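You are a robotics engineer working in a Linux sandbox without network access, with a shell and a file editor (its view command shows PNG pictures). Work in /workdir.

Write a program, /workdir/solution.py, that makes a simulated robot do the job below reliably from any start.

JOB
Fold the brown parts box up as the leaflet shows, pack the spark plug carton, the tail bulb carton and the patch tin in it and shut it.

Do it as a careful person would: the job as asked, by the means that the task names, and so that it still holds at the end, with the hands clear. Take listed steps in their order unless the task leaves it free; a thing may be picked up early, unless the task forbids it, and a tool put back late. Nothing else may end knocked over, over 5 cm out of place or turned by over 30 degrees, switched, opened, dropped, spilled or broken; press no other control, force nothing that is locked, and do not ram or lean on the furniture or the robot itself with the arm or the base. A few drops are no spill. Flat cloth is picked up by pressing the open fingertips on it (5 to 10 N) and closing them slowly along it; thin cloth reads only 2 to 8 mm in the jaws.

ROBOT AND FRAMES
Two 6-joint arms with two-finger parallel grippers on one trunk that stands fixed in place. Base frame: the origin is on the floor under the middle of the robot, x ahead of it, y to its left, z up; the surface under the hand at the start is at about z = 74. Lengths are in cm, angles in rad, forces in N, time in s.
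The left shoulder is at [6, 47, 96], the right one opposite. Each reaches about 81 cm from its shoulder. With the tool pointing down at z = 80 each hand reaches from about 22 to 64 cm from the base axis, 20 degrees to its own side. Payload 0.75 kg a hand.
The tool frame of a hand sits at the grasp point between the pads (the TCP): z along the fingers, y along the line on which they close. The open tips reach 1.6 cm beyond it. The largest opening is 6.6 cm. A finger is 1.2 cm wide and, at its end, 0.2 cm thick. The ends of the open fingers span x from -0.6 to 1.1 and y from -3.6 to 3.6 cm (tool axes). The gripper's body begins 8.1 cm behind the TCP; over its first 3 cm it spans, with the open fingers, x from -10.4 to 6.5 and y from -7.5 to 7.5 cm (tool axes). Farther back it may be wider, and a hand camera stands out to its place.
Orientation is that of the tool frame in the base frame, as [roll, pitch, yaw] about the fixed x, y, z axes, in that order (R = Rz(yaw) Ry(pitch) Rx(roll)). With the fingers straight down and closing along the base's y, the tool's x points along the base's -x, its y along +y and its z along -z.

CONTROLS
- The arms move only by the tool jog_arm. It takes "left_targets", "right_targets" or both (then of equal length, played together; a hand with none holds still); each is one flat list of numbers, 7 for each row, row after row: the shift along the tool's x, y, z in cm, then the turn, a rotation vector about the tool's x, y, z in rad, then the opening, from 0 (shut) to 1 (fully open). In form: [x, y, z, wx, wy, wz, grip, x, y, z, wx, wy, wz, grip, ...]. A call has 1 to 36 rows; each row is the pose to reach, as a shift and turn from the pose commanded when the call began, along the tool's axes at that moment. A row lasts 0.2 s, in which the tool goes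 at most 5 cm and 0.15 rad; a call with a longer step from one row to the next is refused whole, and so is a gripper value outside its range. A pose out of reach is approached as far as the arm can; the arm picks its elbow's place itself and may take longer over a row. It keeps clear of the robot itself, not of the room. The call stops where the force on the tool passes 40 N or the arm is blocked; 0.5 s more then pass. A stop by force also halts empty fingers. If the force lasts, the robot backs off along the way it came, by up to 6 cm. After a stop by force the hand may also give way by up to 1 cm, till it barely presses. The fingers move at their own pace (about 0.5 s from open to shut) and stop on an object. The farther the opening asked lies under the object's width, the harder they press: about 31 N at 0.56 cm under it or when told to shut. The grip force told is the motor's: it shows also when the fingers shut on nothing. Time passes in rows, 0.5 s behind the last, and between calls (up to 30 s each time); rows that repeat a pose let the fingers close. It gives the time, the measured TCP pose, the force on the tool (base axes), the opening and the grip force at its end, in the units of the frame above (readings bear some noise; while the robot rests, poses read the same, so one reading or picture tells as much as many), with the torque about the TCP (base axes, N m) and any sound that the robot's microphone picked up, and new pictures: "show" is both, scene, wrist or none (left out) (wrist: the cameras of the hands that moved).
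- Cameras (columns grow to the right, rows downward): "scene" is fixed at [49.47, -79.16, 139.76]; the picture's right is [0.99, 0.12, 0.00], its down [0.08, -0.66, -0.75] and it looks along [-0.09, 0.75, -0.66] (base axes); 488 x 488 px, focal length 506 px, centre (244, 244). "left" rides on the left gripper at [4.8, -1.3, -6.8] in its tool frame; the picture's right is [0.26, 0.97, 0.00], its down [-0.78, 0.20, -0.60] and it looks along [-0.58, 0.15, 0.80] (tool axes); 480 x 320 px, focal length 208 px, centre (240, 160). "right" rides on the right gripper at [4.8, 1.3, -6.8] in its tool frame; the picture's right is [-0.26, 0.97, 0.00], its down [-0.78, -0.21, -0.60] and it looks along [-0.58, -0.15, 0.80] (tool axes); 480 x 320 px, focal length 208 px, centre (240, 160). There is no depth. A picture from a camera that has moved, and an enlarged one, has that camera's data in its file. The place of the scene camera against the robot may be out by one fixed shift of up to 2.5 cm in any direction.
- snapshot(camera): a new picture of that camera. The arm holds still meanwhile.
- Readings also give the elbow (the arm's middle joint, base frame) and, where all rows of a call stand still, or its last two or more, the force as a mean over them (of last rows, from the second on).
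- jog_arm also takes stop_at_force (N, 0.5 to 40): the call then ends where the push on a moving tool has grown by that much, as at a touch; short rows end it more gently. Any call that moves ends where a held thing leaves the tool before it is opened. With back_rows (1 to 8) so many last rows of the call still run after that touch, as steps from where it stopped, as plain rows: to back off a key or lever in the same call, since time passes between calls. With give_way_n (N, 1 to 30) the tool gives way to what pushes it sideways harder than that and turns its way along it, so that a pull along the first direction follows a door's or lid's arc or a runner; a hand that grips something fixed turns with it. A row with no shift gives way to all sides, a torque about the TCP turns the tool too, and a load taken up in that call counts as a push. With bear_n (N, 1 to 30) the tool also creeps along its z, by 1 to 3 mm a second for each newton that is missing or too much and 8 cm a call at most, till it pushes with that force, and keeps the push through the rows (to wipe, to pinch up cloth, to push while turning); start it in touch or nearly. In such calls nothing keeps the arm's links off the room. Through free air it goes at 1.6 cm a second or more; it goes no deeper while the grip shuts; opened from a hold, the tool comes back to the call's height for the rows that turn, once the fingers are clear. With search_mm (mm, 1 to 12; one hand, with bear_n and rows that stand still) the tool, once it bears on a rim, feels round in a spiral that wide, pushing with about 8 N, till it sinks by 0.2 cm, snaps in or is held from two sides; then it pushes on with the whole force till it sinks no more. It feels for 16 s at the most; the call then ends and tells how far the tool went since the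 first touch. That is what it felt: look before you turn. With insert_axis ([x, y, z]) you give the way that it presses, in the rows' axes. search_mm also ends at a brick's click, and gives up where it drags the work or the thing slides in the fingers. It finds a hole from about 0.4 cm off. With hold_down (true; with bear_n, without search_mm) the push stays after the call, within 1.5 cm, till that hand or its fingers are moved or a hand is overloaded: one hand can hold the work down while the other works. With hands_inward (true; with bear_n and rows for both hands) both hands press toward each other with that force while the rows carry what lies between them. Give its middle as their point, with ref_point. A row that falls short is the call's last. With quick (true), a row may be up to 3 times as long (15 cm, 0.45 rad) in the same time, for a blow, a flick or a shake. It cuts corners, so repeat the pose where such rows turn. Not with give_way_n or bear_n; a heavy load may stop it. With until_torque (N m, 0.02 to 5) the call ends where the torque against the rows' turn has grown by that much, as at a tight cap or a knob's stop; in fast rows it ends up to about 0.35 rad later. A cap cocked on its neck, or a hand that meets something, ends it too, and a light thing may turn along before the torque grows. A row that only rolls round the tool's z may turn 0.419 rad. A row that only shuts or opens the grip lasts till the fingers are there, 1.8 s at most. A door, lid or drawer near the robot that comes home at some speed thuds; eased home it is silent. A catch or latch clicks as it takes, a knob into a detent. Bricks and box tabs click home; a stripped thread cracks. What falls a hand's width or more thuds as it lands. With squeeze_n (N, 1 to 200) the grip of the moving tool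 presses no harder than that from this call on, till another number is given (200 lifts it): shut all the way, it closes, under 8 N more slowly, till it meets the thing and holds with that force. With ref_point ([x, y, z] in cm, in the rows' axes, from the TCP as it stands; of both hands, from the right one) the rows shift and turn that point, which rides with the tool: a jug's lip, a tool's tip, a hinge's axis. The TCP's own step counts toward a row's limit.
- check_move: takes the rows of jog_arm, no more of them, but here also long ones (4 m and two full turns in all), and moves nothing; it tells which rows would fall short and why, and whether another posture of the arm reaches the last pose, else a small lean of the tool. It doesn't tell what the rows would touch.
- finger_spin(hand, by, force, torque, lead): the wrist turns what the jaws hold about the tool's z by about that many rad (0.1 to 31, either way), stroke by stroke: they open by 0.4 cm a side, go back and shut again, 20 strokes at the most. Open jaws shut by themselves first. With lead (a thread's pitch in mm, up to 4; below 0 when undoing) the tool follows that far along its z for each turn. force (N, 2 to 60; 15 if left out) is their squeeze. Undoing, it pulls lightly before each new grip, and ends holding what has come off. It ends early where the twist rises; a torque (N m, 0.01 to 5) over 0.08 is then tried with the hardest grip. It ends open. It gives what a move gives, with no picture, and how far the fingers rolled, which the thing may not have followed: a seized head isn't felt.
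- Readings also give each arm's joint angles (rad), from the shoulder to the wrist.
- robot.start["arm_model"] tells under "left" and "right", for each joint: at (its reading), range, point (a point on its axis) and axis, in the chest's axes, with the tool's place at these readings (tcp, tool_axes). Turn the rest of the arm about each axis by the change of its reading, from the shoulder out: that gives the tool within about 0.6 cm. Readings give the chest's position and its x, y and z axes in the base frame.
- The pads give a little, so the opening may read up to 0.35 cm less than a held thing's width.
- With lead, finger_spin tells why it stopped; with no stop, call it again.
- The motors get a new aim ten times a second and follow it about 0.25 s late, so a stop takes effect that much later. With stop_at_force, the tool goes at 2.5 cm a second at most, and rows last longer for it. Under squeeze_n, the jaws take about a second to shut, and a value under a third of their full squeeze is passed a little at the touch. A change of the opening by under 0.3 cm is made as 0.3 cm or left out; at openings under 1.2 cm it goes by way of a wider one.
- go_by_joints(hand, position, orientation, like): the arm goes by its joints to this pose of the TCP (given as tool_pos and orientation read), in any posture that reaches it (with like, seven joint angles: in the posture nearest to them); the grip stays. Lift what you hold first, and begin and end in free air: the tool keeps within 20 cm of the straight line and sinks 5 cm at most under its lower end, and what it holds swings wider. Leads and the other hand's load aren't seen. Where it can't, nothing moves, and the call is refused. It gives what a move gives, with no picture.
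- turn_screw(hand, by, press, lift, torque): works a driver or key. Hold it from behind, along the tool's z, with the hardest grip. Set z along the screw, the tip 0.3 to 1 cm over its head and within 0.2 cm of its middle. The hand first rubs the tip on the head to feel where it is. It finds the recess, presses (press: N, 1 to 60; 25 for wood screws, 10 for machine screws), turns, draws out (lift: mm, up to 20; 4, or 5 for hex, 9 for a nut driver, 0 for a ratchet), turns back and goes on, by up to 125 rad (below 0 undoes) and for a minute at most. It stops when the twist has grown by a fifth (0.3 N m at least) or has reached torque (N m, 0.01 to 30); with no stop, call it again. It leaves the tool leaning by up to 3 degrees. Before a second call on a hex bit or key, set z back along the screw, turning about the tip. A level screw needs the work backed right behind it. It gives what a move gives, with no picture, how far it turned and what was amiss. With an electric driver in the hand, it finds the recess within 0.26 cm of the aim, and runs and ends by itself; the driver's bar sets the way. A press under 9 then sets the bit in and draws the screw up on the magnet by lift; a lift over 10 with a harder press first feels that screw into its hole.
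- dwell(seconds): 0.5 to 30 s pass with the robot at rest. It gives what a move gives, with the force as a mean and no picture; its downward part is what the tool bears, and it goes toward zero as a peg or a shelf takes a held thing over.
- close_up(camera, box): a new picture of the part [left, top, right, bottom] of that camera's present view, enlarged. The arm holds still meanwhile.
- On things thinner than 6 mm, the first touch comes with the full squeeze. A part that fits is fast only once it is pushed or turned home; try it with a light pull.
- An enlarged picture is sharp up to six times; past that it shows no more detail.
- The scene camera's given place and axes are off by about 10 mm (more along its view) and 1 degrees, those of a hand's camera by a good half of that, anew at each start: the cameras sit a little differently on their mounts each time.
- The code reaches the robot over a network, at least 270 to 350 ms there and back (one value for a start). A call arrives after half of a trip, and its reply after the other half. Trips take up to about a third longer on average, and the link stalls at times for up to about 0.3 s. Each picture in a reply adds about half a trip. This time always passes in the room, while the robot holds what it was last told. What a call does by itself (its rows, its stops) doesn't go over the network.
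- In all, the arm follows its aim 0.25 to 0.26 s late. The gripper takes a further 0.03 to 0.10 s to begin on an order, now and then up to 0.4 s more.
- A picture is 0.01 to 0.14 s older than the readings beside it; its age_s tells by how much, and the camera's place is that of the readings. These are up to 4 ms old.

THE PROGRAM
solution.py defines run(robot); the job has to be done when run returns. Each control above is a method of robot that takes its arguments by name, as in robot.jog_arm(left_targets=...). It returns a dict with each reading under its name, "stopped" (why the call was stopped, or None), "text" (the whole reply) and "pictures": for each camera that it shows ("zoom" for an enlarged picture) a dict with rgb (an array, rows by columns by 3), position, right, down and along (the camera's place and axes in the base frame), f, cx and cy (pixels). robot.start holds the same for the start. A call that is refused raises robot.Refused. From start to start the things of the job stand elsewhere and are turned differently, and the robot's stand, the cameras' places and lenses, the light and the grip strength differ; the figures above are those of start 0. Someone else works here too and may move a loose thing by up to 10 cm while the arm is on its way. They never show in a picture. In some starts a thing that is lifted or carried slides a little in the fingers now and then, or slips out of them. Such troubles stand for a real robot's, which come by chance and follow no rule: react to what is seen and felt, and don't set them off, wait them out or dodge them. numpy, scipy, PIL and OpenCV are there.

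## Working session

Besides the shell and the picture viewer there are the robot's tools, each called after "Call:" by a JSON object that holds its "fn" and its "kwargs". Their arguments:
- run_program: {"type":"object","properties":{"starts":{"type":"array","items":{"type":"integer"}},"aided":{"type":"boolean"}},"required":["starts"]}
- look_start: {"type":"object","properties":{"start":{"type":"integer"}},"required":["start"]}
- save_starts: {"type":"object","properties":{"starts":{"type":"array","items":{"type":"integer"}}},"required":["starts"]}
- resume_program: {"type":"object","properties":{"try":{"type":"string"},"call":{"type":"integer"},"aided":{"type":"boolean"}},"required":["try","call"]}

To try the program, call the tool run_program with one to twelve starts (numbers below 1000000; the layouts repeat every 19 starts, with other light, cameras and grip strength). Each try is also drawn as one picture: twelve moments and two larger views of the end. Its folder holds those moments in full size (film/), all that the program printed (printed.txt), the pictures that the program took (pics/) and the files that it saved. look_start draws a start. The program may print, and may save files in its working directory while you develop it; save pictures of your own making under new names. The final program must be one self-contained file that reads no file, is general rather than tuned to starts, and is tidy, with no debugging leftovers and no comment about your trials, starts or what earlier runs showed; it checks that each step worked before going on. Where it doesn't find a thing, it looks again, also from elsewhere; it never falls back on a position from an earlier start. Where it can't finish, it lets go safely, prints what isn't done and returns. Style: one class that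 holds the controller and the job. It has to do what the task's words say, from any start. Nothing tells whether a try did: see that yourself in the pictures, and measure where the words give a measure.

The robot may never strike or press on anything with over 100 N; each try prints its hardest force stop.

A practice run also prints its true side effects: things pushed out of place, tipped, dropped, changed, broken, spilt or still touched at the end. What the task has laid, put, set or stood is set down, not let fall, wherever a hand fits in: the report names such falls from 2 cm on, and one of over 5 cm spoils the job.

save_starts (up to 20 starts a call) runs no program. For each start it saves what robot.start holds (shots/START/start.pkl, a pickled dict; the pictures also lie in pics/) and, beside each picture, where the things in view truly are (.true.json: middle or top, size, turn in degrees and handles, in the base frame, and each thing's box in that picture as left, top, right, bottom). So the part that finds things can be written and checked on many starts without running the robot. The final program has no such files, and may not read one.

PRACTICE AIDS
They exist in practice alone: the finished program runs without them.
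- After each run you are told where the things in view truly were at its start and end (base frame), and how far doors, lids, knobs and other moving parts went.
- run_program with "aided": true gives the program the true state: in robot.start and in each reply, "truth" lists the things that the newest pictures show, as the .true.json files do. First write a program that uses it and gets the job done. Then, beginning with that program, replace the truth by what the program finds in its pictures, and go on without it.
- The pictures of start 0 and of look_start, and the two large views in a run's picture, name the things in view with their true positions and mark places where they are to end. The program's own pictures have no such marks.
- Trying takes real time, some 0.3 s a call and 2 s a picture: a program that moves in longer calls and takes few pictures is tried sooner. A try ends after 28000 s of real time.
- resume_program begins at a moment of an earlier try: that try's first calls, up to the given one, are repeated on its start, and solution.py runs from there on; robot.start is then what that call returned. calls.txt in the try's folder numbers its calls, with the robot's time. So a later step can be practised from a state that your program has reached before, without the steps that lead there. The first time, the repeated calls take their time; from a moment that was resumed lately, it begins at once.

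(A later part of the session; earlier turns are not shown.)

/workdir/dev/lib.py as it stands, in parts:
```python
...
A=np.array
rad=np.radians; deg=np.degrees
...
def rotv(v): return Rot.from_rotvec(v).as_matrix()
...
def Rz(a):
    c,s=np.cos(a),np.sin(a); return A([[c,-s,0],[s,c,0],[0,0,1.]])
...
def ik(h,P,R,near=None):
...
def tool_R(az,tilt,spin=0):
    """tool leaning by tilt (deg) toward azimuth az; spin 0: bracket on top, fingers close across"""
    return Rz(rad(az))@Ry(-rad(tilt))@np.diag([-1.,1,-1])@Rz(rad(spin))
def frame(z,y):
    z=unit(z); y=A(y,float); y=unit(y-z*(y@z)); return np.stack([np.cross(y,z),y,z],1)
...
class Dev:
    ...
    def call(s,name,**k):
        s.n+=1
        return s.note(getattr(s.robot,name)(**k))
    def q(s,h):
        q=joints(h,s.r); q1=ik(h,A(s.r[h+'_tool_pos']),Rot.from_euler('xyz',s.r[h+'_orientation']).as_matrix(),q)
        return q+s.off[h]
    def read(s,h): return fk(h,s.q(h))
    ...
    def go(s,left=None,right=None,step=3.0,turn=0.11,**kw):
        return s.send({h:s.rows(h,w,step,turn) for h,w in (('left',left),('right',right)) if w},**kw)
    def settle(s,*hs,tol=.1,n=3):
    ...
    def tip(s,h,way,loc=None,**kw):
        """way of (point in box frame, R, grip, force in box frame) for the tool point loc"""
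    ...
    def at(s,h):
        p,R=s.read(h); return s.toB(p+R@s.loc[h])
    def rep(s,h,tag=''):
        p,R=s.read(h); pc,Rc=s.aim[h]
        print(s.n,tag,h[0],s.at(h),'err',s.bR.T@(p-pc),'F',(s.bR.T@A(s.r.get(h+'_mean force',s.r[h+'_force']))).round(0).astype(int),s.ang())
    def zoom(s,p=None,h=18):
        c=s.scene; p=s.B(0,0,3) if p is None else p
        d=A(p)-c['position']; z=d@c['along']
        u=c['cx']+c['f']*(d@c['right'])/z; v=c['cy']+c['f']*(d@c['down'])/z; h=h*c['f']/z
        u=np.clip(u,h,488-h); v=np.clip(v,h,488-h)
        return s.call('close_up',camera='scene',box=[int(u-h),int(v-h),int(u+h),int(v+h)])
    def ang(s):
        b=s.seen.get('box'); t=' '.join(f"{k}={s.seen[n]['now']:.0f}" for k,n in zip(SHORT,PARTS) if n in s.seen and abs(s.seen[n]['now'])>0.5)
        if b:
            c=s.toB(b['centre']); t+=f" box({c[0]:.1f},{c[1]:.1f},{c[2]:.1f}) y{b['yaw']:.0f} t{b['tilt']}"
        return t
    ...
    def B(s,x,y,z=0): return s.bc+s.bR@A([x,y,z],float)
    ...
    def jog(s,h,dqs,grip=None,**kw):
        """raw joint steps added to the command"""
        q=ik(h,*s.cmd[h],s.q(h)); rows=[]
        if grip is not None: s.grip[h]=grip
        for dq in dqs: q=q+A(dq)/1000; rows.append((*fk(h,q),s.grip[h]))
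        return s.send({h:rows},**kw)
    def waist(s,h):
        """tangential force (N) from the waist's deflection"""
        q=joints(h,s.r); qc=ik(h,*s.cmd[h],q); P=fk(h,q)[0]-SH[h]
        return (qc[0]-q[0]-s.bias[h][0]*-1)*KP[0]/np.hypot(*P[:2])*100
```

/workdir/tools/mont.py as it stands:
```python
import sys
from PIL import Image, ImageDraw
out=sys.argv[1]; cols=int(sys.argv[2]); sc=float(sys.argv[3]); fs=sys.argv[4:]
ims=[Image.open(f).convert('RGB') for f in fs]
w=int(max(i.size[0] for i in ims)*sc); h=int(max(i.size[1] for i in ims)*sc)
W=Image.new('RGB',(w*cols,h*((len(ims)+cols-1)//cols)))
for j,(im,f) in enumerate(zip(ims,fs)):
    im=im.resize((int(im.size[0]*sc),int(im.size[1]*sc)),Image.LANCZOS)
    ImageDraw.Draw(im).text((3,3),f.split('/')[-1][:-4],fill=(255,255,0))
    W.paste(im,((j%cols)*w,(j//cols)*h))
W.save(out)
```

```bash
cd /workdir; cat > dev/e3.py <<'E'
def run(robot):
    d=Dev(robot); N=None
    RL=tool_R(-80,45)
    RR=frame([np.sin(rad(25)),0.0,-np.cos(rad(25))],[-1,0,0]); loc=(.35,3.3,1.65)
    d.go(left=d.tip('left',[((-2,-2,1.5),RL,0)],dry=True),right=d.tip('right',[((15.8,1,4),RR,1),((15.8,1,1.5),)],loc,dry=True))
    d.settle('left','right')
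    d.tip('left',[((-2,-2,.5),),((-2,-2,.4),N,N,(0,0,-18))],step=1); d.rep('left')
    d.tip('right',[((15.2,1,1.5),N,N,(0,0,0))]); d.settle('right')
    d.tip('right',[((15.2,1,.3),)],step=.5)
    d.jog('right',[[0,4,0,0,0,0]]*2)
    d.jog('right',[[-9,0,0,0,0,0]]*10); d.rep('right',d.waist('right').round(1))
    d.jog('right',[[0,-5,0,0,0,0]]*6); d.rep('right',d.waist('right').round(1))
    for k in range(18):
        d.jog('right',[[0,-4,0,0,0,0]]); d.rep('right',d.waist('right').round(1))
        if d.seen['right side']['now']>30: break
    d.zoom(d.B(12,1,1),h=10)
    d.aim['right']=d.read('right'); d.qlast['right']=d.q('right')
    for a in (40,60,80,100,120,140):
        c,s=np.cos(rad(a)),np.sin(rad(a)); r=3.9
        d.tip('right',[((9.65+r*c+.15*s,1,r*s),)],step=.5,rest=2); d.rep('right',f"{a} {d.waist('right'):.1f}")
        d.settle('right'); d.rep('right',f"{a} {d.waist('right'):.1f}")
        if a in(80,120,140):
            d.zoom(d.B(10,1,1),h=14); p=d.at('right')
            d.tip('right',[((15,1,2.5),)],step=1); d.rep('right','released')
            d.call('dwell',seconds=5); d.rep('right')
            d.tip('right',[((9.65+r*c+.15*s,1,r*s),)],step=1)
    d.tip('right',[((16,1,3),)],step=1); d.rep('right','released')
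    d.call('dwell',seconds=20); d.rep('right'); d.zoom(d.B(10,1,1),h=14)
E
cat dev/lib.py dev/e3.py > solution.py
```

```text
(no output)
```

Call:
{"fn": "run_program", "kwargs": {"starts": [11], "aided": true}}

```text
start 11: the program ran to its end; ended at 129 s after 59 calls; force stops 0; side effects: kit box is still touched; picture: runs/016_start11/film.png
truly, at the start (base frame, cm): brown parts box middle [44.5, 6.3, 74.1], turned 180.0 degrees; spark plug carton middle [37.9, 43.3, 75.2], turned -113.0 degrees; brown parts box inside top [44.5, 6.1, 74.3], turned 180.0 degrees; tail bulb carton middle [64.9, 19.1, 75.3], turned 61.0 degrees; patch tin middle [54.6, -40.4, 75.0], turned -101.0 degrees; brown parts box right lid wing middle [33.2, -13.9, 74.1], turned to 0.0 degrees (shut 90.0, open 0.0); brown parts box right back ear middle [32.2, -3.8, 74.1], turned to 0.0 degrees (shut 90.0, open 0.0); brown parts box lid middle [44.3, -13.6, 74.1], turned to 0.0 degrees (shut 90.0, open 0.0); brown parts box right front ear middle [32.3, 16.6, 74.1], turned to -0.0 degrees (shut 90.0, open 0.0); brown parts box back wall middle [44.4, -3.9, 74.1], turned to -0.0 degrees (shut 90.0, open 0.0); brown parts box inner wall middle [44.6, 22.3, 74.1], turned to -0.0 degrees (shut 90.0, open 0.0); brown parts box lid flap middle [44.3, -22.9, 74.1], turned to 0.0 degrees (shut 90.0, open 0.0); brown parts box wall top middle [44.6, 19.4, 74.1], turned to -0.0 degrees (shut 90.0, open 0.0); brown parts box front wall middle [44.5, 16.5, 74.1], turned to -0.0 degrees (shut 90.0, open 0.0); brown parts box right side middle [32.3, 6.4, 74.1], turned to 0.0 degrees (shut 90.0, open 0.0); brown parts box left lid wing middle [55.5, -14.0, 74.1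], turned to 0.0 degrees (shut 90.0, open 0.0)
truly, at the end (base frame, cm): brown parts box middle [44.6, 6.3, 74.1], turned 180.0 degrees; spark plug carton middle [37.9, 43.3, 75.2], turned -113.0 degrees; brown parts box inside top [44.6, 6.1, 74.3], turned 180.0 degrees; tail bulb carton middle [64.9, 19.1, 75.3], turned 61.0 degrees; patch tin middle [54.6, -40.4, 75.0], turned -101.0 degrees; brown parts box right side middle [32.4, 6.3, 74.2], turned to 0.0 degrees (shut 90.0, open 0.0); brown parts box front wall middle [44.7, 16.5, 74.1], turned to 0.0 degrees (shut 90.0, open 0.0); brown parts box wall top middle [44.7, 19.4, 74.1], turned to -0.0 degrees (shut 90.0, open 0.0); brown parts box left side middle [56.8, 6.2, 74.1], turned to 0.0 degrees (shut 90.0, open 0.0); brown parts box right back ear middle [32.4, -3.9, 74.2], turned to 0.0 degrees (shut 90.0, open 0.0); brown parts box left front ear middle [56.9, 16.5, 74.2], turned to 0.0 degrees (shut 90.0, open 0.0); brown parts box right front ear middle [32.5, 16.6, 74.2], turned to -0.0 degrees (shut 90.0, open 0.0); brown parts box inner wall middle [44.7, 22.2, 74.2], turned to -0.0 degrees (shut 90.0, open 0.0); brown parts box back wall middle [44.6, -4.0, 74.1], turned to 0.0 degrees (shut 90.0, open 0.0); brown parts box left back ear middle [56.8, -4.0, 74.2], turned to 0.0 degrees (shut 90.0, open 0.0); brown parts box right lid wing middle [33.4, -13.9, 74.2], turned to 0.0 degrees (shut 90.0, open 0.0)
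truly, parts that move: brown parts box right lid wing turns from 90 (shut) to 0 (open) degrees: 0 at the start, 0 to 0 on the way, 0 at the end; brown parts box right back ear turns from 90 (shut) to 0 (open) degrees: 0 at the start, 0 to 0 on the way, 0 at the end; brown parts box lid turns from 90 (shut) to 0 (open) degrees: 0 at the start, 0 to 0 on the way, -0 at the end; brown parts box right front ear turns from 90 (shut) to 0 (open) degrees: -0 at the start, -0 to -0 on the way, -0 at the end; brown parts box back wall turns from 90 (shut) to 0 (open) degrees: -0 at the start, -0 to -0 on the way, 0 at the end; brown parts box inner wall turns from 90 (shut) to 0 (open) degrees: -0 at the start, -0 to -0 on the way, -0 at the end; brown parts box lid flap turns from 90 (shut) to 0 (open) degrees: 0 at the start, 0 to 0 on the way, 0 at the end; brown parts box wall top turns from 90 (shut) to 0 (open) degrees: -0 at the start, -0 to -0 on the way, -0 at the end
 2.11  2.02] F [ 0 -2 -2]  box(-0.1,-0.0,0.1) y180 t0
24 0.0 r [10.26  2.73  2.57] err [-4.92  2.03  2.31] F [-1 -3 -2]  box(-0.1,-0.0,0.1) y180 t0
25 0.0 r [10.25  2.69  2.69] err [-4.93  2.    2.43] F [ 0 -2 -2]  box(-0.1,-0.0,0.1) y180 t0
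26 0.0 r [10.26  2.75  2.82] err [-4.92  2.06  2.56] F [-1  0 -1]  box(-0.1,-0.0,0.1) y180 t0
27 -0.1 r [10.23  2.56  3.23] err [-4.93  1.89  2.98] F [-2 -2 -2]  box(-0.1,-0.0,0.1) y180 t0
28 -0.1 r [10.22  2.53  3.35] err [-4.95  1.86  3.1 ] F [-1 -1 -2]  box(-0.1,-0.0,0.1) y180 t0
29 -0.1 r [10.17  2.41  3.75] err [-4.99  1.76  3.51] F [ 0 -2 -2]  box(-0.1,-0.0,0.1) y180 t0
31 40 0.0 r [12.71  1.06  2.57] err [-0.01  0.04  0.07] F [1 4 1]  box(-0.1,-0.0,0.1) y180 t0
31 40 0.0 r [12.71  1.06  2.57] err [-0.01  0.04  0.07] F [1 4 1]  box(-0.1,-0.0,0.1) y180 t0
32 60 -0.3 r [11.93  0.93  3.31] err [ 0.2  -0.08 -0.07] F [1 4 1]  box(-0.1,-0.0,0.1) y180 t0
33 60 -0.0 r [11.7   0.99  3.38] err [-0.03 -0.02 -0.  ] F [1 3 0]  box(-0.1,-0.0,0.1) y180 t0
34 80 0.0 r [10.44  1.07  3.96] err [-0.04  0.06  0.12] F [2 4 1]  box(-0.1,-0.0,0.1) y180 t0
37 80 -0.1 r [10.59  0.99  3.96] err [ 0.12 -0.02  0.13] F [ 0 -1 -2]  box(-0.1,-0.0,0.1) y180 t0
39 released r [15.15  1.01  2.35] err [ 0.15 -0.01 -0.14] F [-2 -6 -1]  box(-0.1,-0.0,0.1) y180 t0
40  r [15.15  0.99  2.52] err [ 0.15 -0.02  0.03] F [-1 -4 -2]  box(-0.1,-0.0,0.1) y180 t0
42 100 -0.2 r [9.25 0.93 3.96] err [ 0.13 -0.05  0.12] F [2 5 1]  box(-0.1,-0.0,0.1) y180 t0
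43 100 -0.2 r [9.21 0.98 3.85] err [ 0.09 -0.04  0.  ] F [2 4 1]  box(-0.1,-0.0,0.1) y180 t0
44 120 -0.2 r [7.88 1.01 3.4 ] err [ 0.05 -0.02  0.03] F [2 5 0]  box(-0.1,-0.0,0.1) y180 t0
44 120 -0.2 r [7.88 1.01 3.4 ] err [ 0.05 -0.02  0.03] F [2 5 0]  box(-0.1,-0.0,0.1) y180 t0
46 released r [14.9   1.17  2.15] err [-0.09  0.15 -0.34] F [-1 -5 -1]  box(-0.1,-0.0,0.1) y180 t0
47  r [14.99  1.07  2.32] err [ 0.01  0.05 -0.17] F [-1 -4 -2]  box(-0.1,-0.0,0.1) y180 t0
49 140 -0.0 r [6.73 0.86 2.56] err [-0.04 -0.16  0.05] F [2 5 0]  box(-0.1,-0.0,0.1) y180 t0
52 140 -0.0 r [6.7  0.94 2.62] err [-0.05 -0.07  0.11] F [-1 -1 -2]  box(-0.1,-0.0,0.1) y180 t0
54 released r [15.08  1.21  2.53] err [0.08 0.19 0.04] F [-2 -4 -1]  box(-0.1,-0.0,0.1) y180 t0
55  r [15.06  1.24  2.59] err [0.07 0.22 0.1 ] F [-1 -4 -1]  box(-0.1,-0.0,0.1) y180 t0
57 released r [16.04  1.15  3.02] err [0.04 0.14 0.02] F [-1 -5 -2]  box(-0.1,-0.0,0.1) y180 t0
58  r [16.02  1.02  3.49] err [0.03 0.04 0.5 ] F [-1 -3 -1]  box(-0.1,-0.0,0.1) y180 t0
```

```bash
cd /workdir; head -24 runs/016_start11/printed.txt
```

```text
5  l [-2.19 -2.17  0.77] err [-0.17 -0.17  0.37] F [ 2 -2 29]  box(-0.0,0.1,0.1) y180 t0
10 -5.3 r [14.54  1.56 -0.13] err [-0.7   0.61 -0.46] F [8 0 4]  box(-0.0,0.1,0.1) y180 t0
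11 -5.0 r [14.45  1.6  -0.05] err [-0.82  0.66 -0.39] F [ 8 -2 -2]  box(-0.0,0.1,0.1) y180 t0
12 -5.0 r [14.45  1.54 -0.02] err [-0.82  0.63 -0.36] F [ 6 -7 -2]  box(-0.0,0.1,0.1) y180 t0
13 -5.0 r [14.42  1.59 -0.01] err [-0.84  0.68 -0.35] F [ 8 -2 -2] Rs=1 box(-0.1,0.1,0.1) y180 t0
14 -5.0 r [14.43  1.57  0.12] err [-0.83  0.65 -0.22] F [ 9 -2 -2] Rs=2 box(-0.1,0.1,0.1) y180 t0
15 -5.0 r [14.43  1.6   0.12] err [-0.83  0.67 -0.22] F [ 9 -2 -2] Rs=2 box(-0.1,0.1,0.1) y180 t0
16 -5.0 r [14.43  1.6   0.12] err [-0.83  0.67 -0.22] F [ 7 -4 -3] Rs=2 box(-0.1,0.1,0.1) y180 t0
17 -5.0 r [14.43  1.61  0.2 ] err [-0.83  0.66 -0.14] F [ 8 -2 -3] Rs=4 box(-0.1,0.1,0.1) y180 t0
18 -5.0 r [14.37  1.59  0.49] err [-0.89  0.66  0.15] F [ 8 -5 -3] Rs=6 box(-0.1,0.1,0.1) y180 t0
19 -5.0 r [14.38  1.63  0.54] err [-0.88  0.68  0.21] F [ 8 -3 -2] Rs=7 box(-0.1,-0.0,0.1) y180 t0
20 -5.0 r [14.34  1.55  0.83] err [-0.91  0.62  0.49] F [ 7 -4 -3] Rs=10 box(-0.1,-0.0,0.1) y180 t0
21 -5.0 r [14.36  1.58  0.91] err [-0.89  0.65  0.58] F [ 8 -2 -3] Rs=11 box(-0.1,-0.0,0.1) y180 t0
22 0.8 r [9.77 3.21 2.17] err [-5.42  2.51  1.9 ] F [-2 -2 -2]  box(-0.1,-0.0,0.1) y180 t0
23 0.0 r [10.3   2.82  2.29] err [-4.88  2.11  2.02] F [ 0 -2 -2]  box(-0.1,-0.0,0.1) y180 t0
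24 0.0 r [10.26  2.73  2.57] err [-4.92  2.03  2.31] F [-1 -3 -2]  box(-0.1,-0.0,0.1) y180 t0
25 0.0 r [10.25  2.69  2.69] err [-4.93  2.    2.43] F [ 0 -2 -2]  box(-0.1,-0.0,0.1) y180 t0
26 0.0 r [10.26  2.75  2.82] err [-4.92  2.06  2.56] F [-1  0 -1]  box(-0.1,-0.0,0.1) y180 t0
27 -0.1 r [10.23  2.56  3.23] err [-4.93  1.89  2.98] F [-2 -2 -2]  box(-0.1,-0.0,0.1) y180 t0
28 -0.1 r [10.22  2.53  3.35] err [-4.95  1.86  3.1 ] F [-1 -1 -2]  box(-0.1,-0.0,0.1) y180 t0
29 -0.1 r [10.17  2.41  3.75] err [-4.99  1.76  3.51] F [ 0 -2 -2]  box(-0.1,-0.0,0.1) y180 t0
31 40 0.0 r [12.71  1.06  2.57] err [-0.01  0.04  0.07] F [1 4 1]  box(-0.1,-0.0,0.1) y180 t0
31 40 0.0 r [12.71  1.06  2.57] err [-0.01  0.04  0.07] F [1 4 1]  box(-0.1,-0.0,0.1) y180 t0
32 60 -0.3 r [11.93  0.93  3.31] err [ 0.2  -0.08 -0.07] F [1 4 1]  box(-0.1,-0.0,0.1) y180 t0
```

```bash
cd /workdir; cat > dev/e3.py <<'E'
def run(robot):
    d=Dev(robot); N=None
    RL=tool_R(-80,45)
    RR=frame([np.sin(rad(25)),0.0,-np.cos(rad(25))],[-1,0,0]); loc=(.35,3.3,1.65)
    d.go(left=d.tip('left',[((0,1,1.5),RL,0)],dry=True),right=d.tip('right',[((15.8,1,4),RR,1),((15.8,1,1.5),)],loc,dry=True))
    d.settle('left','right')
    d.tip('left',[((0,1,.5),),((0,1,.4),N,N,(0,0,-15))],step=1); d.rep('left')
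    d.tip('right',[((15.2,1,1.5),N,N,(0,0,0))]); d.settle('right')
    d.tip('right',[((15.2,1,.3),)],step=.5)
    d.jog('right',[[0,4,0,0,0,0]]*2)
    d.jog('right',[[-9,0,0,0,0,0]]*6); d.rep('right',d.waist('right').round(1))
    for k in range(4):
        d.tip('left',[((0,1,.4),N,N,(2+2*k,0,-15))],step=1); d.rep('left')
        d.jog('right',[[-9,0,0,0,0,0]]*3); d.rep('right',d.waist('right').round(1))
    d.jog('right',[[0,-5,0,0,0,0]]*6); d.rep('right',d.waist('right').round(1))
    for k in range(18):
        d.jog('right',[[0,-6,0,0,0,0]]); d.rep('right',d.waist('right').round(1))
        if d.seen['right side']['now']>35 or d.at('right')[0]<13: break
    d.zoom(d.B(12,1,1),h=10)
E
cat dev/lib.py dev/e3.py > solution.py
```

```text
(no output)
```

Call:
{"fn": "run_program", "kwargs": {"starts": [11], "aided": true}}

```text
start 11: the program ran to its end; ended at 57 s after 38 calls; force stops 0; side effects: kit box is still touched; picture: runs/017_start11/film.png
truly, at the start (base frame, cm): brown parts box middle [44.5, 6.3, 74.1], turned 180.0 degrees; spark plug carton middle [37.9, 43.3, 75.2], turned -113.0 degrees; brown parts box inside top [44.5, 6.1, 74.3], turned 180.0 degrees; tail bulb carton middle [64.9, 19.1, 75.3], turned 61.0 degrees; patch tin middle [54.6, -40.4, 75.0], turned -101.0 degrees; brown parts box right lid wing middle [33.2, -13.9, 74.1], turned to 0.0 degrees (shut 90.0, open 0.0); brown parts box right back ear middle [32.2, -3.8, 74.1], turned to 0.0 degrees (shut 90.0, open 0.0); brown parts box lid middle [44.3, -13.6, 74.1], turned to 0.0 degrees (shut 90.0, open 0.0); brown parts box right front ear middle [32.3, 16.6, 74.1], turned to -0.0 degrees (shut 90.0, open 0.0); brown parts box back wall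 middle [44.4, -3.9, 74.1], turned to -0.0 degrees (shut 90.0, open 0.0); brown parts box inner wall middle [44.6, 22.3, 74.1], turned to -0.0 degrees (shut 90.0, open 0.0); brown parts box lid flap middle [44.3, -22.9, 74.1], turned to 0.0 degrees (shut 90.0, open 0.0); brown parts box wall top middle [44.6, 19.4, 74.1], turned to -0.0 degrees (shut 90.0, open 0.0); brown parts box front wall middle [44.5, 16.5, 74.1], turned to -0.0 degrees (shut 90.0, open 0.0); brown parts box right side middle [32.3, 6.4, 74.1], turned to 0.0 degrees (shut 90.0, open 0.0); brown parts box left lid wing middle [55.5, -14.0, 74.1], turned to 0.0 degrees (shut 90.0, open 0.0)
truly, at the end (base frame, cm): brown parts box middle [44.6, 6.3, 74.1], turned 180.0 degrees; spark plug carton middle [37.9, 43.3, 75.2], turned -113.0 degrees; brown parts box inside top [44.6, 6.1, 74.3], turned 180.0 degrees; tail bulb carton middle [64.9, 19.1, 75.3], turned 61.0 degrees; patch tin middle [54.6, -40.4, 75.0], turned -101.0 degrees; brown parts box back wall middle [44.6, -4.0, 74.1], turned to -0.0 degrees (shut 90.0, open 0.0); brown parts box right side middle [32.4, 6.3, 74.2], turned to 0.0 degrees (shut 90.0, open 0.0); brown parts box right back ear middle [32.4, -3.9, 74.2], turned to 0.0 degrees (shut 90.0, open 0.0); brown parts box front wall middle [44.7, 16.5, 74.2], turned to 0.0 degrees (shut 90.0, open 0.0); brown parts box right front ear middle [32.5, 16.6, 74.2], turned to 0.0 degrees (shut 90.0, open 0.0); brown parts box wall top middle [44.7, 19.4, 74.2], turned to -0.0 degrees (shut 90.0, open 0.0); brown parts box left side middle [56.9, 6.2, 74.2], turned to 0.0 degrees (shut 90.0, open 0.0); brown parts box left back ear middle [56.8, -4.0, 74.2], turned to 0.0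 degrees (shut 90.0, open 0.0); brown parts box lid middle [44.5, -13.7, 74.1], turned to 0.0 degrees (shut 90.0, open 0.0); brown parts box inner wall middle [44.7, 22.2, 74.2], turned to -0.0 degrees (shut 90.0, open 0.0); brown parts box right lid wing middle [33.4, -13.9, 74.2], turned to 0.0 degrees (shut 90.0, open 0.0)
truly, parts that move: brown parts box right lid wing turns from 90 (shut) to 0 (open) degrees: 0 at the start, 0 to 0 on the way, 0 at the end; brown parts box right back ear turns from 90 (shut) to 0 (open) degrees: 0 at the start, 0 to 0 on the way, 0 at the end; brown parts box lid turns from 90 (shut) to 0 (open) degrees: 0 at the start, 0 to 0 on the way, 0 at the end; brown parts box right front ear turns from 90 (shut) to 0 (open) degrees: -0 at the start, -0 to -0 on the way, 0 at the end; brown parts box back wall turns from 90 (shut) to 0 (open) degrees: -0 at the start, -0 to -0 on the way, -0 at the end; brown parts box inner wall turns from 90 (shut) to 0 (open) degrees: -0 at the start, -0 to -0 on the way, -0 at the end; brown parts box lid flap turns from 90 (shut) to 0 (open) degrees: 0 at the start, 0 to 0 on the way, 0 at the end; brown parts box wall top turns from 90 (shut) to 0 (open) degrees: -0 at the start, -0 to -0 on the way, -0 at the end
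]  box(-0.1,-0.0,0.1) y180 t0
13  l [-0.15  0.9   0.81] err [-0.12 -0.1   0.41] F [-10   3  16]  box(-0.1,-0.0,0.1) y180 t0
14 -6.6 r [14.51  1.47 -0.02] err [-0.74  0.55 -0.34] F [10 -1  8]  box(-0.1,-0.0,0.1) y180 t0
15  l [-0.09  0.9   0.72] err [-0.06 -0.1   0.31] F [-12   1  17]  box(-0.1,-0.0,0.1) y180 t0
16 -8.1 r [14.48  1.58 -0.14] err [-0.82  0.68 -0.51] F [15  2  7]  box(-0.1,-0.0,0.1) y180 t0
17  l [3.16 3.27 0.73] err [3.08 2.24 0.32] F [-2 -1 26]  box(-0.1,-0.0,0.1) y180 t0
STOPPED stopped in row 4 (right hand): the arm was blocked (hand on the other arm); the commanded pose is now the measured one
18 0.0 r [14.46  1.43 -0.07] err [-0.83  0.55 -0.44] F [ 0 -1  5]  box(-0.1,-0.0,0.1) y180 t0
19 0.0 r [14.37  1.29  0.49] err [-0.91  0.45  0.13] F [-1 -4 -1]  box(-0.1,-0.0,0.1) y180 t0
20 0.0 r [14.31  1.22  0.84] err [-0.96  0.39  0.49] F [-2 -4 -2]  box(-0.1,-0.0,0.1) y180 t0
21 0.0 r [14.32  1.23  1.11] err [-0.95  0.39  0.77] F [-2 -3 -2]  box(-0.1,-0.0,0.1) y180 t0
22 0.0 r [14.25  0.95  1.46] err [-1.01  0.15  1.12] F [-1 -6 -1]  box(-0.1,-0.0,0.1) y180 t0
23 0.0 r [14.24  1.05  1.58] err [-1.02  0.25  1.25] F [-1 -1 -2]  box(-0.1,-0.0,0.1) y180 t0
24 0.0 r [14.21  0.71  2.2 ] err [-1.05 -0.06  1.87] F [-2 -5 -1]  box(-0.1,-0.0,0.1) y180 t0
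25 0.0 r [14.14  0.62  2.5 ] err [-1.11 -0.14  2.18] F [-2 -4 -2]  box(-0.1,-0.0,0.1) y180 t0
26 0.0 r [14.16  0.73  2.55] err [-1.09 -0.03  2.23] F [-1 -2 -1]  box(-0.1,-0.0,0.1) y180 t0
27 0.0 r [14.15  0.54  3.  ] err [-1.1  -0.2   2.68] F [-1 -4 -1]  box(-0.1,-0.0,0.1) y180 t0
28 0.0 r [14.1   0.45  3.29] err [-1.14 -0.28  2.98] F [-2 -3 -3]  box(-0.1,-0.0,0.1) y180 t0
29 0.0 r [14.03  0.36  3.65] err [-1.2  -0.36  3.35] F [-1 -2 -2]  box(-0.1,-0.0,0.1) y180 t0
30 0.0 r [14.02  0.17  4.1 ] err [-1.21 -0.52  3.8 ] F [-1 -3 -2]  box(-0.1,-0.0,0.1) y180 t0
31 0.0 r [14.01  0.19  4.27] err [-1.22 -0.51  3.97] F [ 0 -1 -2]  box(-0.1,-0.0,0.1) y180 t0
32 0.0 r [13.91  0.04  4.7 ] err [-1.31 -0.63  4.41] F [ 0 -3 -2]  box(-0.1,-0.0,0.1) y180 t0
33 0.0 r [13.89 -0.23  5.39] err [-1.32 -0.86  5.11] F [-1 -5 -1]  box(-0.1,-0.0,0.1) y180 t0
34 0.0 r [13.95 -0.23  5.43] err [-1.27 -0.87  5.14] F [-1 -1 -2]  box(-0.1,-0.0,0.1) y180 t0
35 0.0 r [13.83 -0.38  6.02] err [-1.36 -0.99  5.74] F [-2 -5 -1]  box(-0.1,-0.0,0.1) y180 t0
36 0.0 r [13.84 -0.35  6.13] err [-1.35 -0.95  5.85] F [-1 -3 -3]  box(-0.1,-0.0,0.1) y180 t0
37 0.0 r [13.8  -0.44  6.48] err [-1.39 -1.03  6.21] F [-1 -2 -2]  box(-0.1,-0.0,0.1) y180 t0
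```

```bash
cd /workdir; cat runs/017_start11/printed.txt
```

```text
5  l [-0.02  0.93  0.76] err [-0.   -0.07  0.36] F [ 2 -2 26]  box(0.0,0.0,0.1) y180 t0
10 -3.9 r [15.18  1.09 -0.02] err [-0.03  0.11 -0.34] F [8 2 8]  box(0.0,0.0,0.1) y180 t0
11  l [-0.09  0.87  0.71] err [-0.07 -0.13  0.31] F [-3  1 23]  box(-0.1,-0.0,0.1) y180 t0
12 -4.7 r [14.52  1.5  -0.13] err [-0.73  0.57 -0.46] F [10  1  2]  box(-0.1,-0.0,0.1) y180 t0
13  l [-0.15  0.9   0.81] err [-0.12 -0.1   0.41] F [-10   3  16]  box(-0.1,-0.0,0.1) y180 t0
14 -6.6 r [14.51  1.47 -0.02] err [-0.74  0.55 -0.34] F [10 -1  8]  box(-0.1,-0.0,0.1) y180 t0
15  l [-0.09  0.9   0.72] err [-0.06 -0.1   0.31] F [-12   1  17]  box(-0.1,-0.0,0.1) y180 t0
16 -8.1 r [14.48  1.58 -0.14] err [-0.82  0.68 -0.51] F [15  2  7]  box(-0.1,-0.0,0.1) y180 t0
17  l [3.16 3.27 0.73] err [3.08 2.24 0.32] F [-2 -1 26]  box(-0.1,-0.0,0.1) y180 t0
STOPPED stopped in row 4 (right hand): the arm was blocked (hand on the other arm); the commanded pose is now the measured one
18 0.0 r [14.46  1.43 -0.07] err [-0.83  0.55 -0.44] F [ 0 -1  5]  box(-0.1,-0.0,0.1) y180 t0
19 0.0 r [14.37  1.29  0.49] err [-0.91  0.45  0.13] F [-1 -4 -1]  box(-0.1,-0.0,0.1) y180 t0
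20 0.0 r [14.31  1.22  0.84] err [-0.96  0.39  0.49] F [-2 -4 -2]  box(-0.1,-0.0,0.1) y180 t0
21 0.0 r [14.32  1.23  1.11] err [-0.95  0.39  0.77] F [-2 -3 -2]  box(-0.1,-0.0,0.1) y180 t0
22 0.0 r [14.25  0.95  1.46] err [-1.01  0.15  1.12] F [-1 -6 -1]  box(-0.1,-0.0,0.1) y180 t0
23 0.0 r [14.24  1.05  1.58] err [-1.02  0.25  1.25] F [-1 -1 -2]  box(-0.1,-0.0,0.1) y180 t0
24 0.0 r [14.21  0.71  2.2 ] err [-1.05 -0.06  1.87] F [-2 -5 -1]  box(-0.1,-0.0,0.1) y180 t0
25 0.0 r [14.14  0.62  2.5 ] err [-1.11 -0.14  2.18] F [-2 -4 -2]  box(-0.1,-0.0,0.1) y180 t0
26 0.0 r [14.16  0.73  2.55] err [-1.09 -0.03  2.23] F [-1 -2 -1]  box(-0.1,-0.0,0.1) y180 t0
27 0.0 r [14.15  0.54  3.  ] err [-1.1  -0.2   2.68] F [-1 -4 -1]  box(-0.1,-0.0,0.1) y180 t0
28 0.0 r [14.1   0.45  3.29] err [-1.14 -0.28  2.98] F [-2 -3 -3]  box(-0.1,-0.0,0.1) y180 t0
29 0.0 r [14.03  0.36  3.65] err [-1.2  -0.36  3.35] F [-1 -2 -2]  box(-0.1,-0.0,0.1) y180 t0
30 0.0 r [14.02  0.17  4.1 ] err [-1.21 -0.52  3.8 ] F [-1 -3 -2]  box(-0.1,-0.0,0.1) y180 t0
31 0.0 r [14.01  0.19  4.27] err [-1.22 -0.51  3.97] F [ 0 -1 -2]  box(-0.1,-0.0,0.1) y180 t0
32 0.0 r [13.91  0.04  4.7 ] err [-1.31 -0.63  4.41] F [ 0 -3 -2]  box(-0.1,-0.0,0.1) y180 t0
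33 0.0 r [13.89 -0.23  5.39] err [-1.32 -0.86  5.11] F [-1 -5 -1]  box(-0.1,-0.0,0.1) y180 t0
34 0.0 r [13.95 -0.23  5.43] err [-1.27 -0.87  5.14] F [-1 -1 -2]  box(-0.1,-0.0,0.1) y180 t0
35 0.0 r [13.83 -0.38  6.02] err [-1.36 -0.99  5.74] F [-2 -5 -1]  box(-0.1,-0.0,0.1) y180 t0
36 0.0 r [13.84 -0.35  6.13] err [-1.35 -0.95  5.85] F [-1 -3 -3]  box(-0.1,-0.0,0.1) y180 t0
37 0.0 r [13.8  -0.44  6.48] err [-1.39 -1.03  6.21] F [-1 -2 -2]  box(-0.1,-0.0,0.1) y180 t0
```

```bash
cd /workdir; cat > dev/e3.py <<'E'
def run(robot):
    d=Dev(robot); N=None
    def pad(push,lean,along):
        # finger +y pushes along 'push' (box frame) with its pad; tool leans by 'lean' toward push and by 'along' toward base +y
        p=d.bR@A(push,float); e=A([0,1.,0]); z=rotv(np.cross(p,[0,0,1.])*rad(lean))@(A([0,0,-1.])*np.cos(rad(along))+e*np.sin(rad(along)))
        return frame(z,-rotv(np.cross(p,[0,0,1.])*rad(lean))@p)
    RR=pad((-1,0,0),15,10); RL=pad((1,0,0),12,-45); print(RR,RL)
    lr=(.35,3.3,1.65); ll=(.85,3.3,1.65) if RL[2,0]<0 else (-.15,3.3,1.65)
    print(ik('left',d.B(-15,3,0)-RL@ll,RL,d.q('left')))
    RL2=RL@Rz(np.pi); print(ik('left',d.B(-15,3,0)-RL@ll,RL2,d.q('left')))
    if abs(ik('left',d.B(-15,3,0)-RL@ll,RL2,d.q('left'))[5])<abs(ik('left',d.B(-15,3,0)-RL@ll,RL,d.q('left'))[5]):
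        RL=RL2; ll=(.85,-3.3,1.65) if RL[2,0]<0 else (-.15,-3.3,1.65)
    Y=3
    d.go(left=d.tip('left',[((-15.8,Y,5),RL,1),((-15.8,Y,1.5),)],ll,dry=True),right=d.tip('right',[((15.8,Y,4),RR,1),((15.8,Y,1.5),)],lr,dry=True))
    d.settle('left','right')
    def both(x,z,F,tag='',**k):
        d.go(left=d.tip('left',[((-x,Y,z),N,N,(F,0,0))],dry=True),right=d.tip('right',[((x,Y,z),N,N,(-F,0,0))],dry=True),step=.5,**k)
        print(d.n,tag,x,z,F,'L',d.at('left'),round(d.waist('left'),1),'R',d.at('right'),round(d.waist('right'),1),d.ang())
    both(15.3,.6,0); d.settle('left','right'); both(15.3,-.1,0); both(14.5,-.1,0)
    for F in(3,6,9,12): both(14.5,-.1,F)
    d.zoom(d.B(0,1,1),h=20)
    for z in (.2,.5,.8,1.1,1.5,2,2.5,3): both(14.5,z,12)
    d.zoom(d.B(0,1,1),h=20)
E
cat dev/lib.py dev/e3.py > solution.py
```

```text
(no output)
```

Call:
{"fn": "run_program", "kwargs": {"starts": [11], "aided": true}}

```text
start 11: the program crashed; ended at 0 s after 0 calls; force stops 0; side effects: none; picture: runs/018_start11/film.png
truly, at the start (base frame, cm): brown parts box middle [44.5, 6.3, 74.1], turned 180.0 degrees; spark plug carton middle [37.9, 43.3, 75.2], turned -113.0 degrees; brown parts box inside top [44.5, 6.1, 74.3], turned 180.0 degrees; tail bulb carton middle [64.9, 19.1, 75.3], turned 61.0 degrees; patch tin middle [54.6, -40.4, 75.0], turned -101.0 degrees; brown parts box right lid wing middle [33.2, -13.9, 74.1], turned to 0.0 degrees (shut 90.0, open 0.0); brown parts box right back ear middle [32.2, -3.8, 74.1], turned to 0.0 degrees (shut 90.0, open 0.0); brown parts box lid middle [44.3, -13.6, 74.1], turned to 0.0 degrees (shut 90.0, open 0.0); brown parts box right front ear middle [32.3, 16.6, 74.1], turned to -0.0 degrees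 (shut 90.0, open 0.0); brown parts box back wall middle [44.4, -3.9, 74.1], turned to -0.0 degrees (shut 90.0, open 0.0); brown parts box inner wall middle [44.6, 22.3, 74.1], turned to -0.0 degrees (shut 90.0, open 0.0); brown parts box lid flap middle [44.3, -22.9, 74.1], turned to 0.0 degrees (shut 90.0, open 0.0); brown parts box wall top middle [44.6, 19.4, 74.1], turned to -0.0 degrees (shut 90.0, open 0.0); brown parts box front wall middle [44.5, 16.5, 74.1], turned to -0.0 degrees (shut 90.0, open 0.0); brown parts box right side middle [32.3, 6.4, 74.1], turned to 0.0 degrees (shut 90.0, open 0.0); brown parts box left lid wing middle [55.5, -14.0, 74.1], turned to 0.0 degrees (shut 90.0, open 0.0)
truly, at the end (base frame, cm): brown parts box middle [44.5, 6.3, 74.1], turned 180.0 degrees; spark plug carton middle [37.9, 43.3, 75.2], turned -113.0 degrees; brown parts box inside top [44.5, 6.1, 74.3], turned 180.0 degrees; tail bulb carton middle [64.9, 19.1, 75.3], turned 61.0 degrees; patch tin middle [54.6, -40.4, 75.0], turned -101.0 degrees; brown parts box right lid wing middle [33.2, -13.9, 74.1], turned to 0.0 degrees (shut 90.0, open 0.0); brown parts box right back ear middle [32.2, -3.8, 74.1], turned to 0.0 degrees (shut 90.0, open 0.0); brown parts box lid middle [44.3, -13.6, 74.1], turned to 0.0 degrees (shut 90.0, open 0.0); brown parts box right front ear middle [32.3, 16.6, 74.1], turned to -0.0 degrees (shut 90.0, open 0.0); brown parts box back wall middle [44.4, -3.9, 74.1], turned to -0.0 degrees (shut 90.0, open 0.0); brown parts box inner wall middle [44.6, 22.3, 74.1], turned to -0.0 degrees (shut 90.0, open 0.0); brown parts box lid flap middle [44.3, -22.9, 74.1], turned to 0.0 degrees (shut 90.0, open 0.0); brown parts box wall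 top middle [44.6, 19.4, 74.1], turned to -0.0 degrees (shut 90.0, open 0.0); brown parts box front wall middle [44.5, 16.5, 74.1], turned to -0.0 degrees (shut 90.0, open 0.0); brown parts box right side middle [32.3, 6.4, 74.1], turned to 0.0 degrees (shut 90.0, open 0.0); brown parts box left lid wing middle [55.5, -14.0, 74.1], turned to 0.0 degrees (shut 90.0, open 0.0)
truly, parts that move: brown parts box right lid wing turns from 90 (shut) to 0 (open) degrees: 0 at the start, 0 to 0 on the way, 0 at the end; brown parts box right back ear turns from 90 (shut) to 0 (open) degrees: 0 at the start, 0 to 0 on the way, 0 at the end; brown parts box lid turns from 90 (shut) to 0 (open) degrees: 0 at the start, 0 to 0 on the way, 0 at the end; brown parts box right front ear turns from 90 (shut) to 0 (open) degrees: -0 at the start, -0 to -0 on the way, -0 at the end; brown parts box back wall turns from 90 (shut) to 0 (open) degrees: -0 at the start, -0 to -0 on the way, -0 at the end; brown parts box inner wall turns from 90 (shut) to 0 (open) degrees: -0 at the start, -0 to -0 on the way, -0 at the end; brown parts box lid flap turns from 90 (shut) to 0 (open) degrees: 0 at the start, 0 to 0 on the way, 0 at the end; brown parts box wall top turns from 90 (shut) to 0 (open) degrees: -0 at the start, -0 to -0 on the way, -0 at the end
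[[ 0.04 -0.97  0.25]
 [-0.98  0.    0.17]
 [-0.17 -0.26 -0.95]] [[-0.15  0.98 -0.15]
 [ 0.71 -0.   -0.71]
 [-0.69 -0.21 -0.69]]
None
None
Traceback (most recent call last):
  File "solution.py", line 173, in run
    if abs(ik('left',d.B(-15,3,0)-RL@ll,RL2,d.q('left'))[5])<abs(ik('left',d.B(-15,3,0)-RL@ll,RL,d.q('left'))[5]):
           ~~~~~~~~~~~~~~~~~~~~~~~~~~~~~~~~~~~~~~~~~~~~~^^^
TypeError: 'NoneType' object is not subscriptable
```

```bash
cd /workdir; cat runs/018_start11/printed.txt
```

```text
[[ 0.04 -0.97  0.25]
 [-0.98  0.    0.17]
 [-0.17 -0.26 -0.95]] [[-0.15  0.98 -0.15]
 [ 0.71 -0.   -0.71]
 [-0.69 -0.21 -0.69]]
None
None
Traceback (most recent call last):
  File "solution.py", line 173, in run
    if abs(ik('left',d.B(-15,3,0)-RL@ll,RL2,d.q('left'))[5])<abs(ik('left',d.B(-15,3,0)-RL@ll,RL,d.q('left'))[5]):
           ~~~~~~~~~~~~~~~~~~~~~~~~~~~~~~~~~~~~~~~~~~~~~^^^
TypeError: 'NoneType' object is not subscriptable
```

```bash
cd /workdir; cat tools/rect.py; python3 tools/mont.py pics/a.png 3 1.3 shots/11/pics/000_scene.png shots/11/pics/000_left.png shots/11/pics/000_right.png shots/3/pics/000_scene.png shots/3/pics/000_left.png shots/3/pics/000_right.png
```

```text
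import json,numpy as np,cv2
from PIL import Image
def rect(f,c,yaw,ppc=25,xr=(-18,18),yr=(-33,21),z=74.3):
    cam=json.load(open(f[:-4]+'.json')); im=np.array(Image.open(f).convert('RGB'))
    a=np.radians(yaw)
    X,Y=np.meshgrid(np.arange(xr[0],xr[1],1/ppc),np.arange(yr[0],yr[1],1/ppc))
    P=np.stack([c[0]+X*np.cos(a)-Y*np.sin(a),c[1]+X*np.sin(a)+Y*np.cos(a),X*0+z],-1)-cam['position']
    d=P@cam['along']; u=cam['cx']+cam['f']*(P@cam['right'])/d; v=cam['cy']+cam['f']*(P@cam['down'])/d
    return cv2.remap(im,u.astype('f4')-.5,v.astype('f4')-.5,cv2.INTER_CUBIC)
```

View /workdir/pics/a.png

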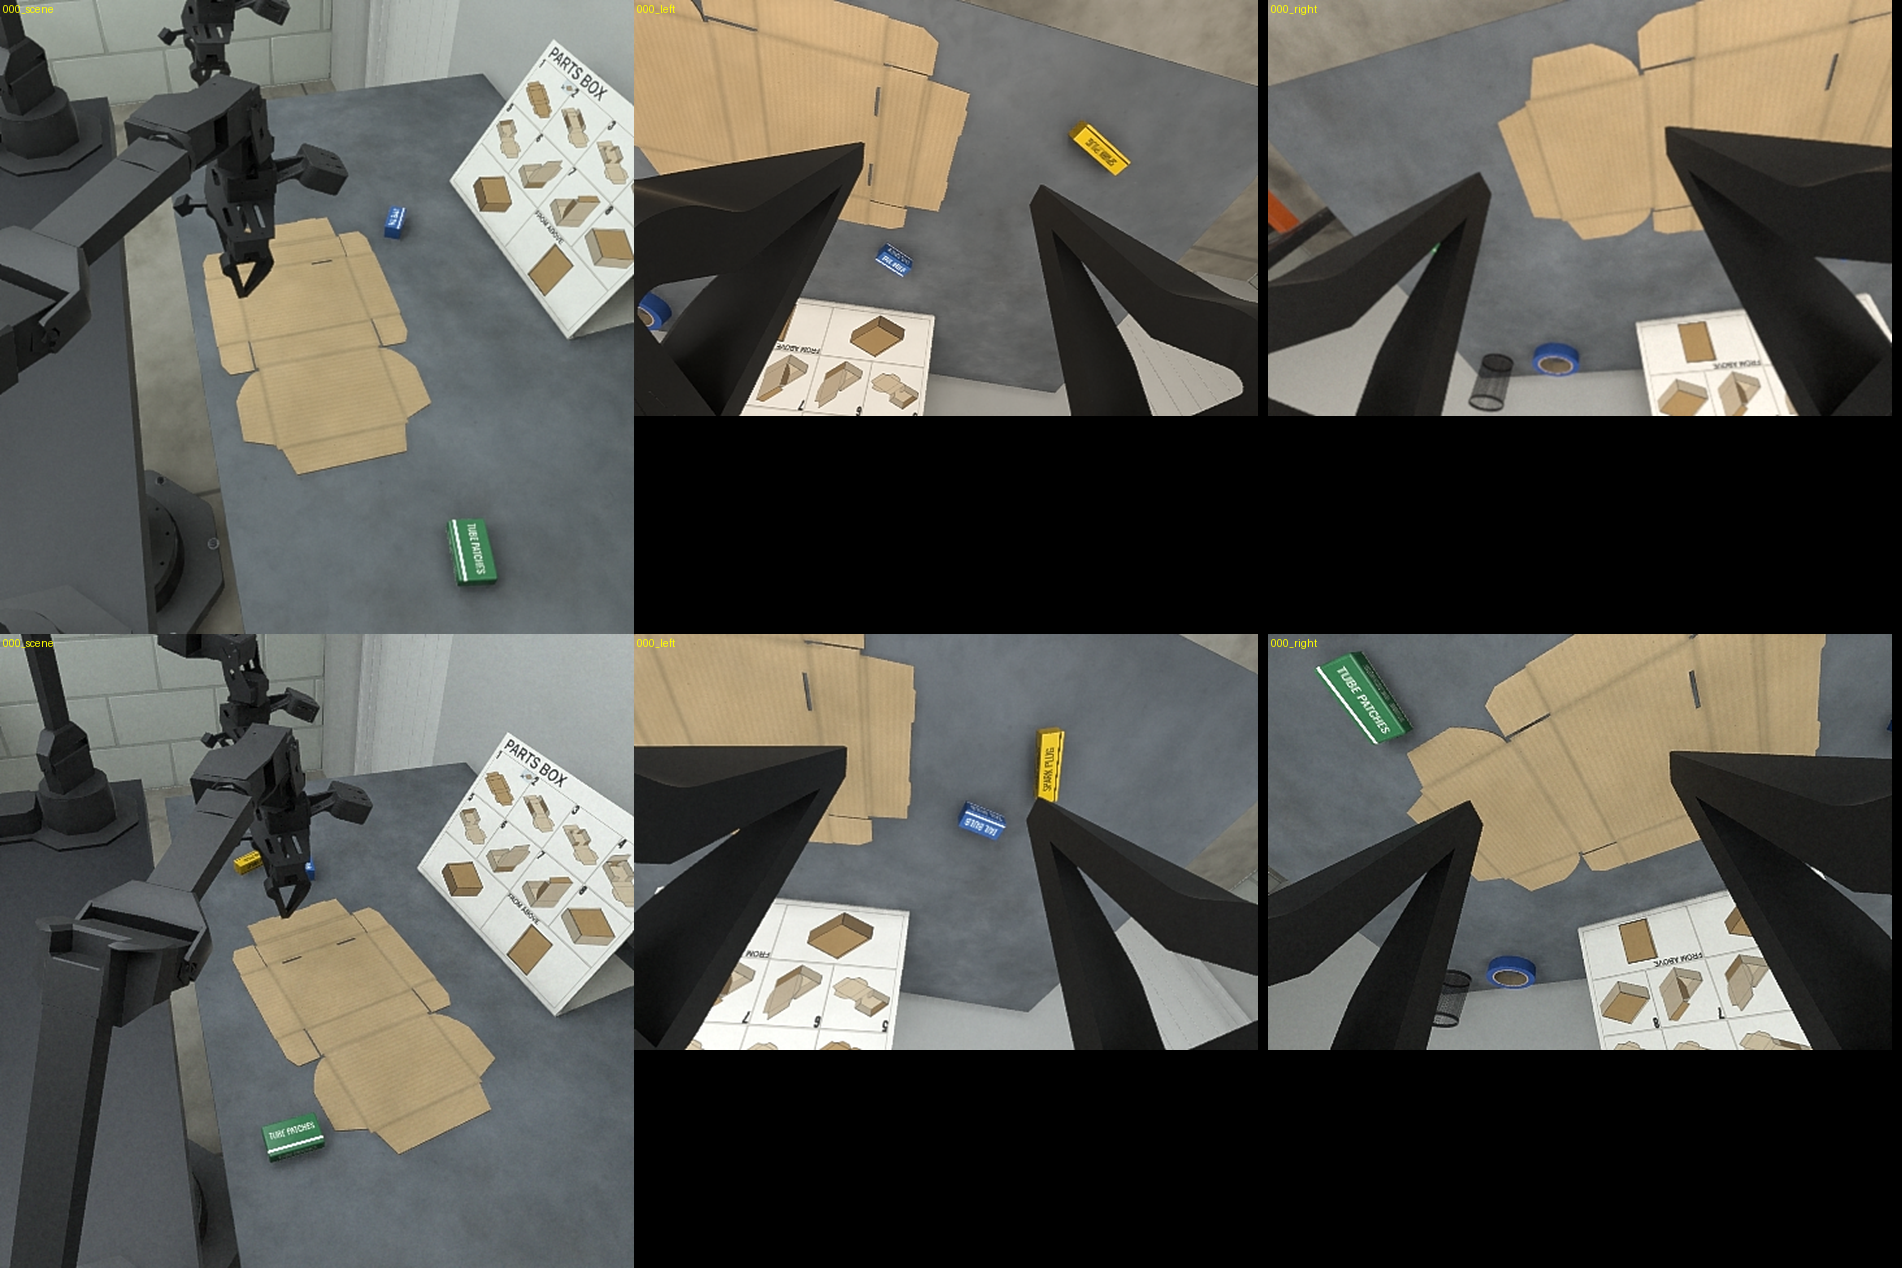

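```bash
cd /workdir; cat > tools/r2.py <<'E'
import json,numpy as np,cv2,sys
from PIL import Image
def ray(f,u,v,z):
    c=json.load(open(f[:-4]+'.json')); d=np.array(c['along'])+np.array(c['right'])*(u-c['cx'])/c['f']+np.array(c['down'])*(v-c['cy'])/c['f']
    return (np.array(c['position'])+d*(z-c['position'][2])/d[2]).round(1)
f='shots/11/pics/000_scene.png'
for p in((175,215),(243,630)): print('table',ray(f,p[0]/1.3,p[1]/1.3,74))
for p in((106,98),(140,470),(146,630)): print('plat',[ray(f,p[0]/1.3,p[1]/1.3,z) for z in(74,83)])
f='shots/3/pics/000_scene.png'
for p in((167,798),(240,1262)): print('table',ray(f,p[0]/1.3,(p[1]-634)/1.3,74))
for p in((141,793),(180,1150)): print('plat',[ray(f,p[0]/1.3,(p[1]-634)/1.3,z) for z in(74,83)])
out=[]
for s in range(19):
    f=f'shots/{s}/pics/000_scene.png'; cam=json.load(open(f[:-4]+'.json')); im=np.array(Image.open(f).convert('RGB'))
    Y,X=np.meshgrid(np.arange(65,-65,-1/3),np.arange(95,5,-1/3))
    P=np.stack([X,Y,X*0+74],-1)-cam['position']; d=P@cam['along']; u=cam['cx']+cam['f']*(P@cam['right'])/d; v=cam['cy']+cam['f']*(P@cam['down'])/d
    r=cv2.remap(im,u.astype('f4')-.5,v.astype('f4')-.5,cv2.INTER_LINEAR)
    for x in(20,30,70): cv2.line(r,(0,(95-x)*3),(12,(95-x)*3),(255,0,0)); cv2.line(r,(190,(95-x)*3),(200,(95-x)*3),(255,0,0))
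    cv2.putText(r,str(s),(5,20),0,.7,(255,255,0),2); out.append(r)
out.append(r*0)
Image.fromarray(np.vstack([np.hstack(out[i:i+5]) for i in range(0,20,5)])).save('pics/a.png')
E
python3 tools/r2.py
```

```text
table [27.1 32.7 74. ]
table [ 26.4 -42.3  74. ]
plat [array([16.5, 78. , 74. ]), array([17.9, 61.6, 83. ])]
plat [array([ 16.6, -19. ,  74. ]), array([ 18. , -24.4,  83. ])]
plat [array([ 15.7, -39.6,  74. ]), array([ 17.2, -42.7,  83. ])]
table [20.5 65.5 74. ]
table [ 19.9 -37.3  74. ]
plat [array([14.8, 69.3, 74. ]), array([15.7, 53.3, 83. ])]
plat [array([ 14.7, -21.9,  74. ]), array([ 15.6, -26.8,  83. ])]
```

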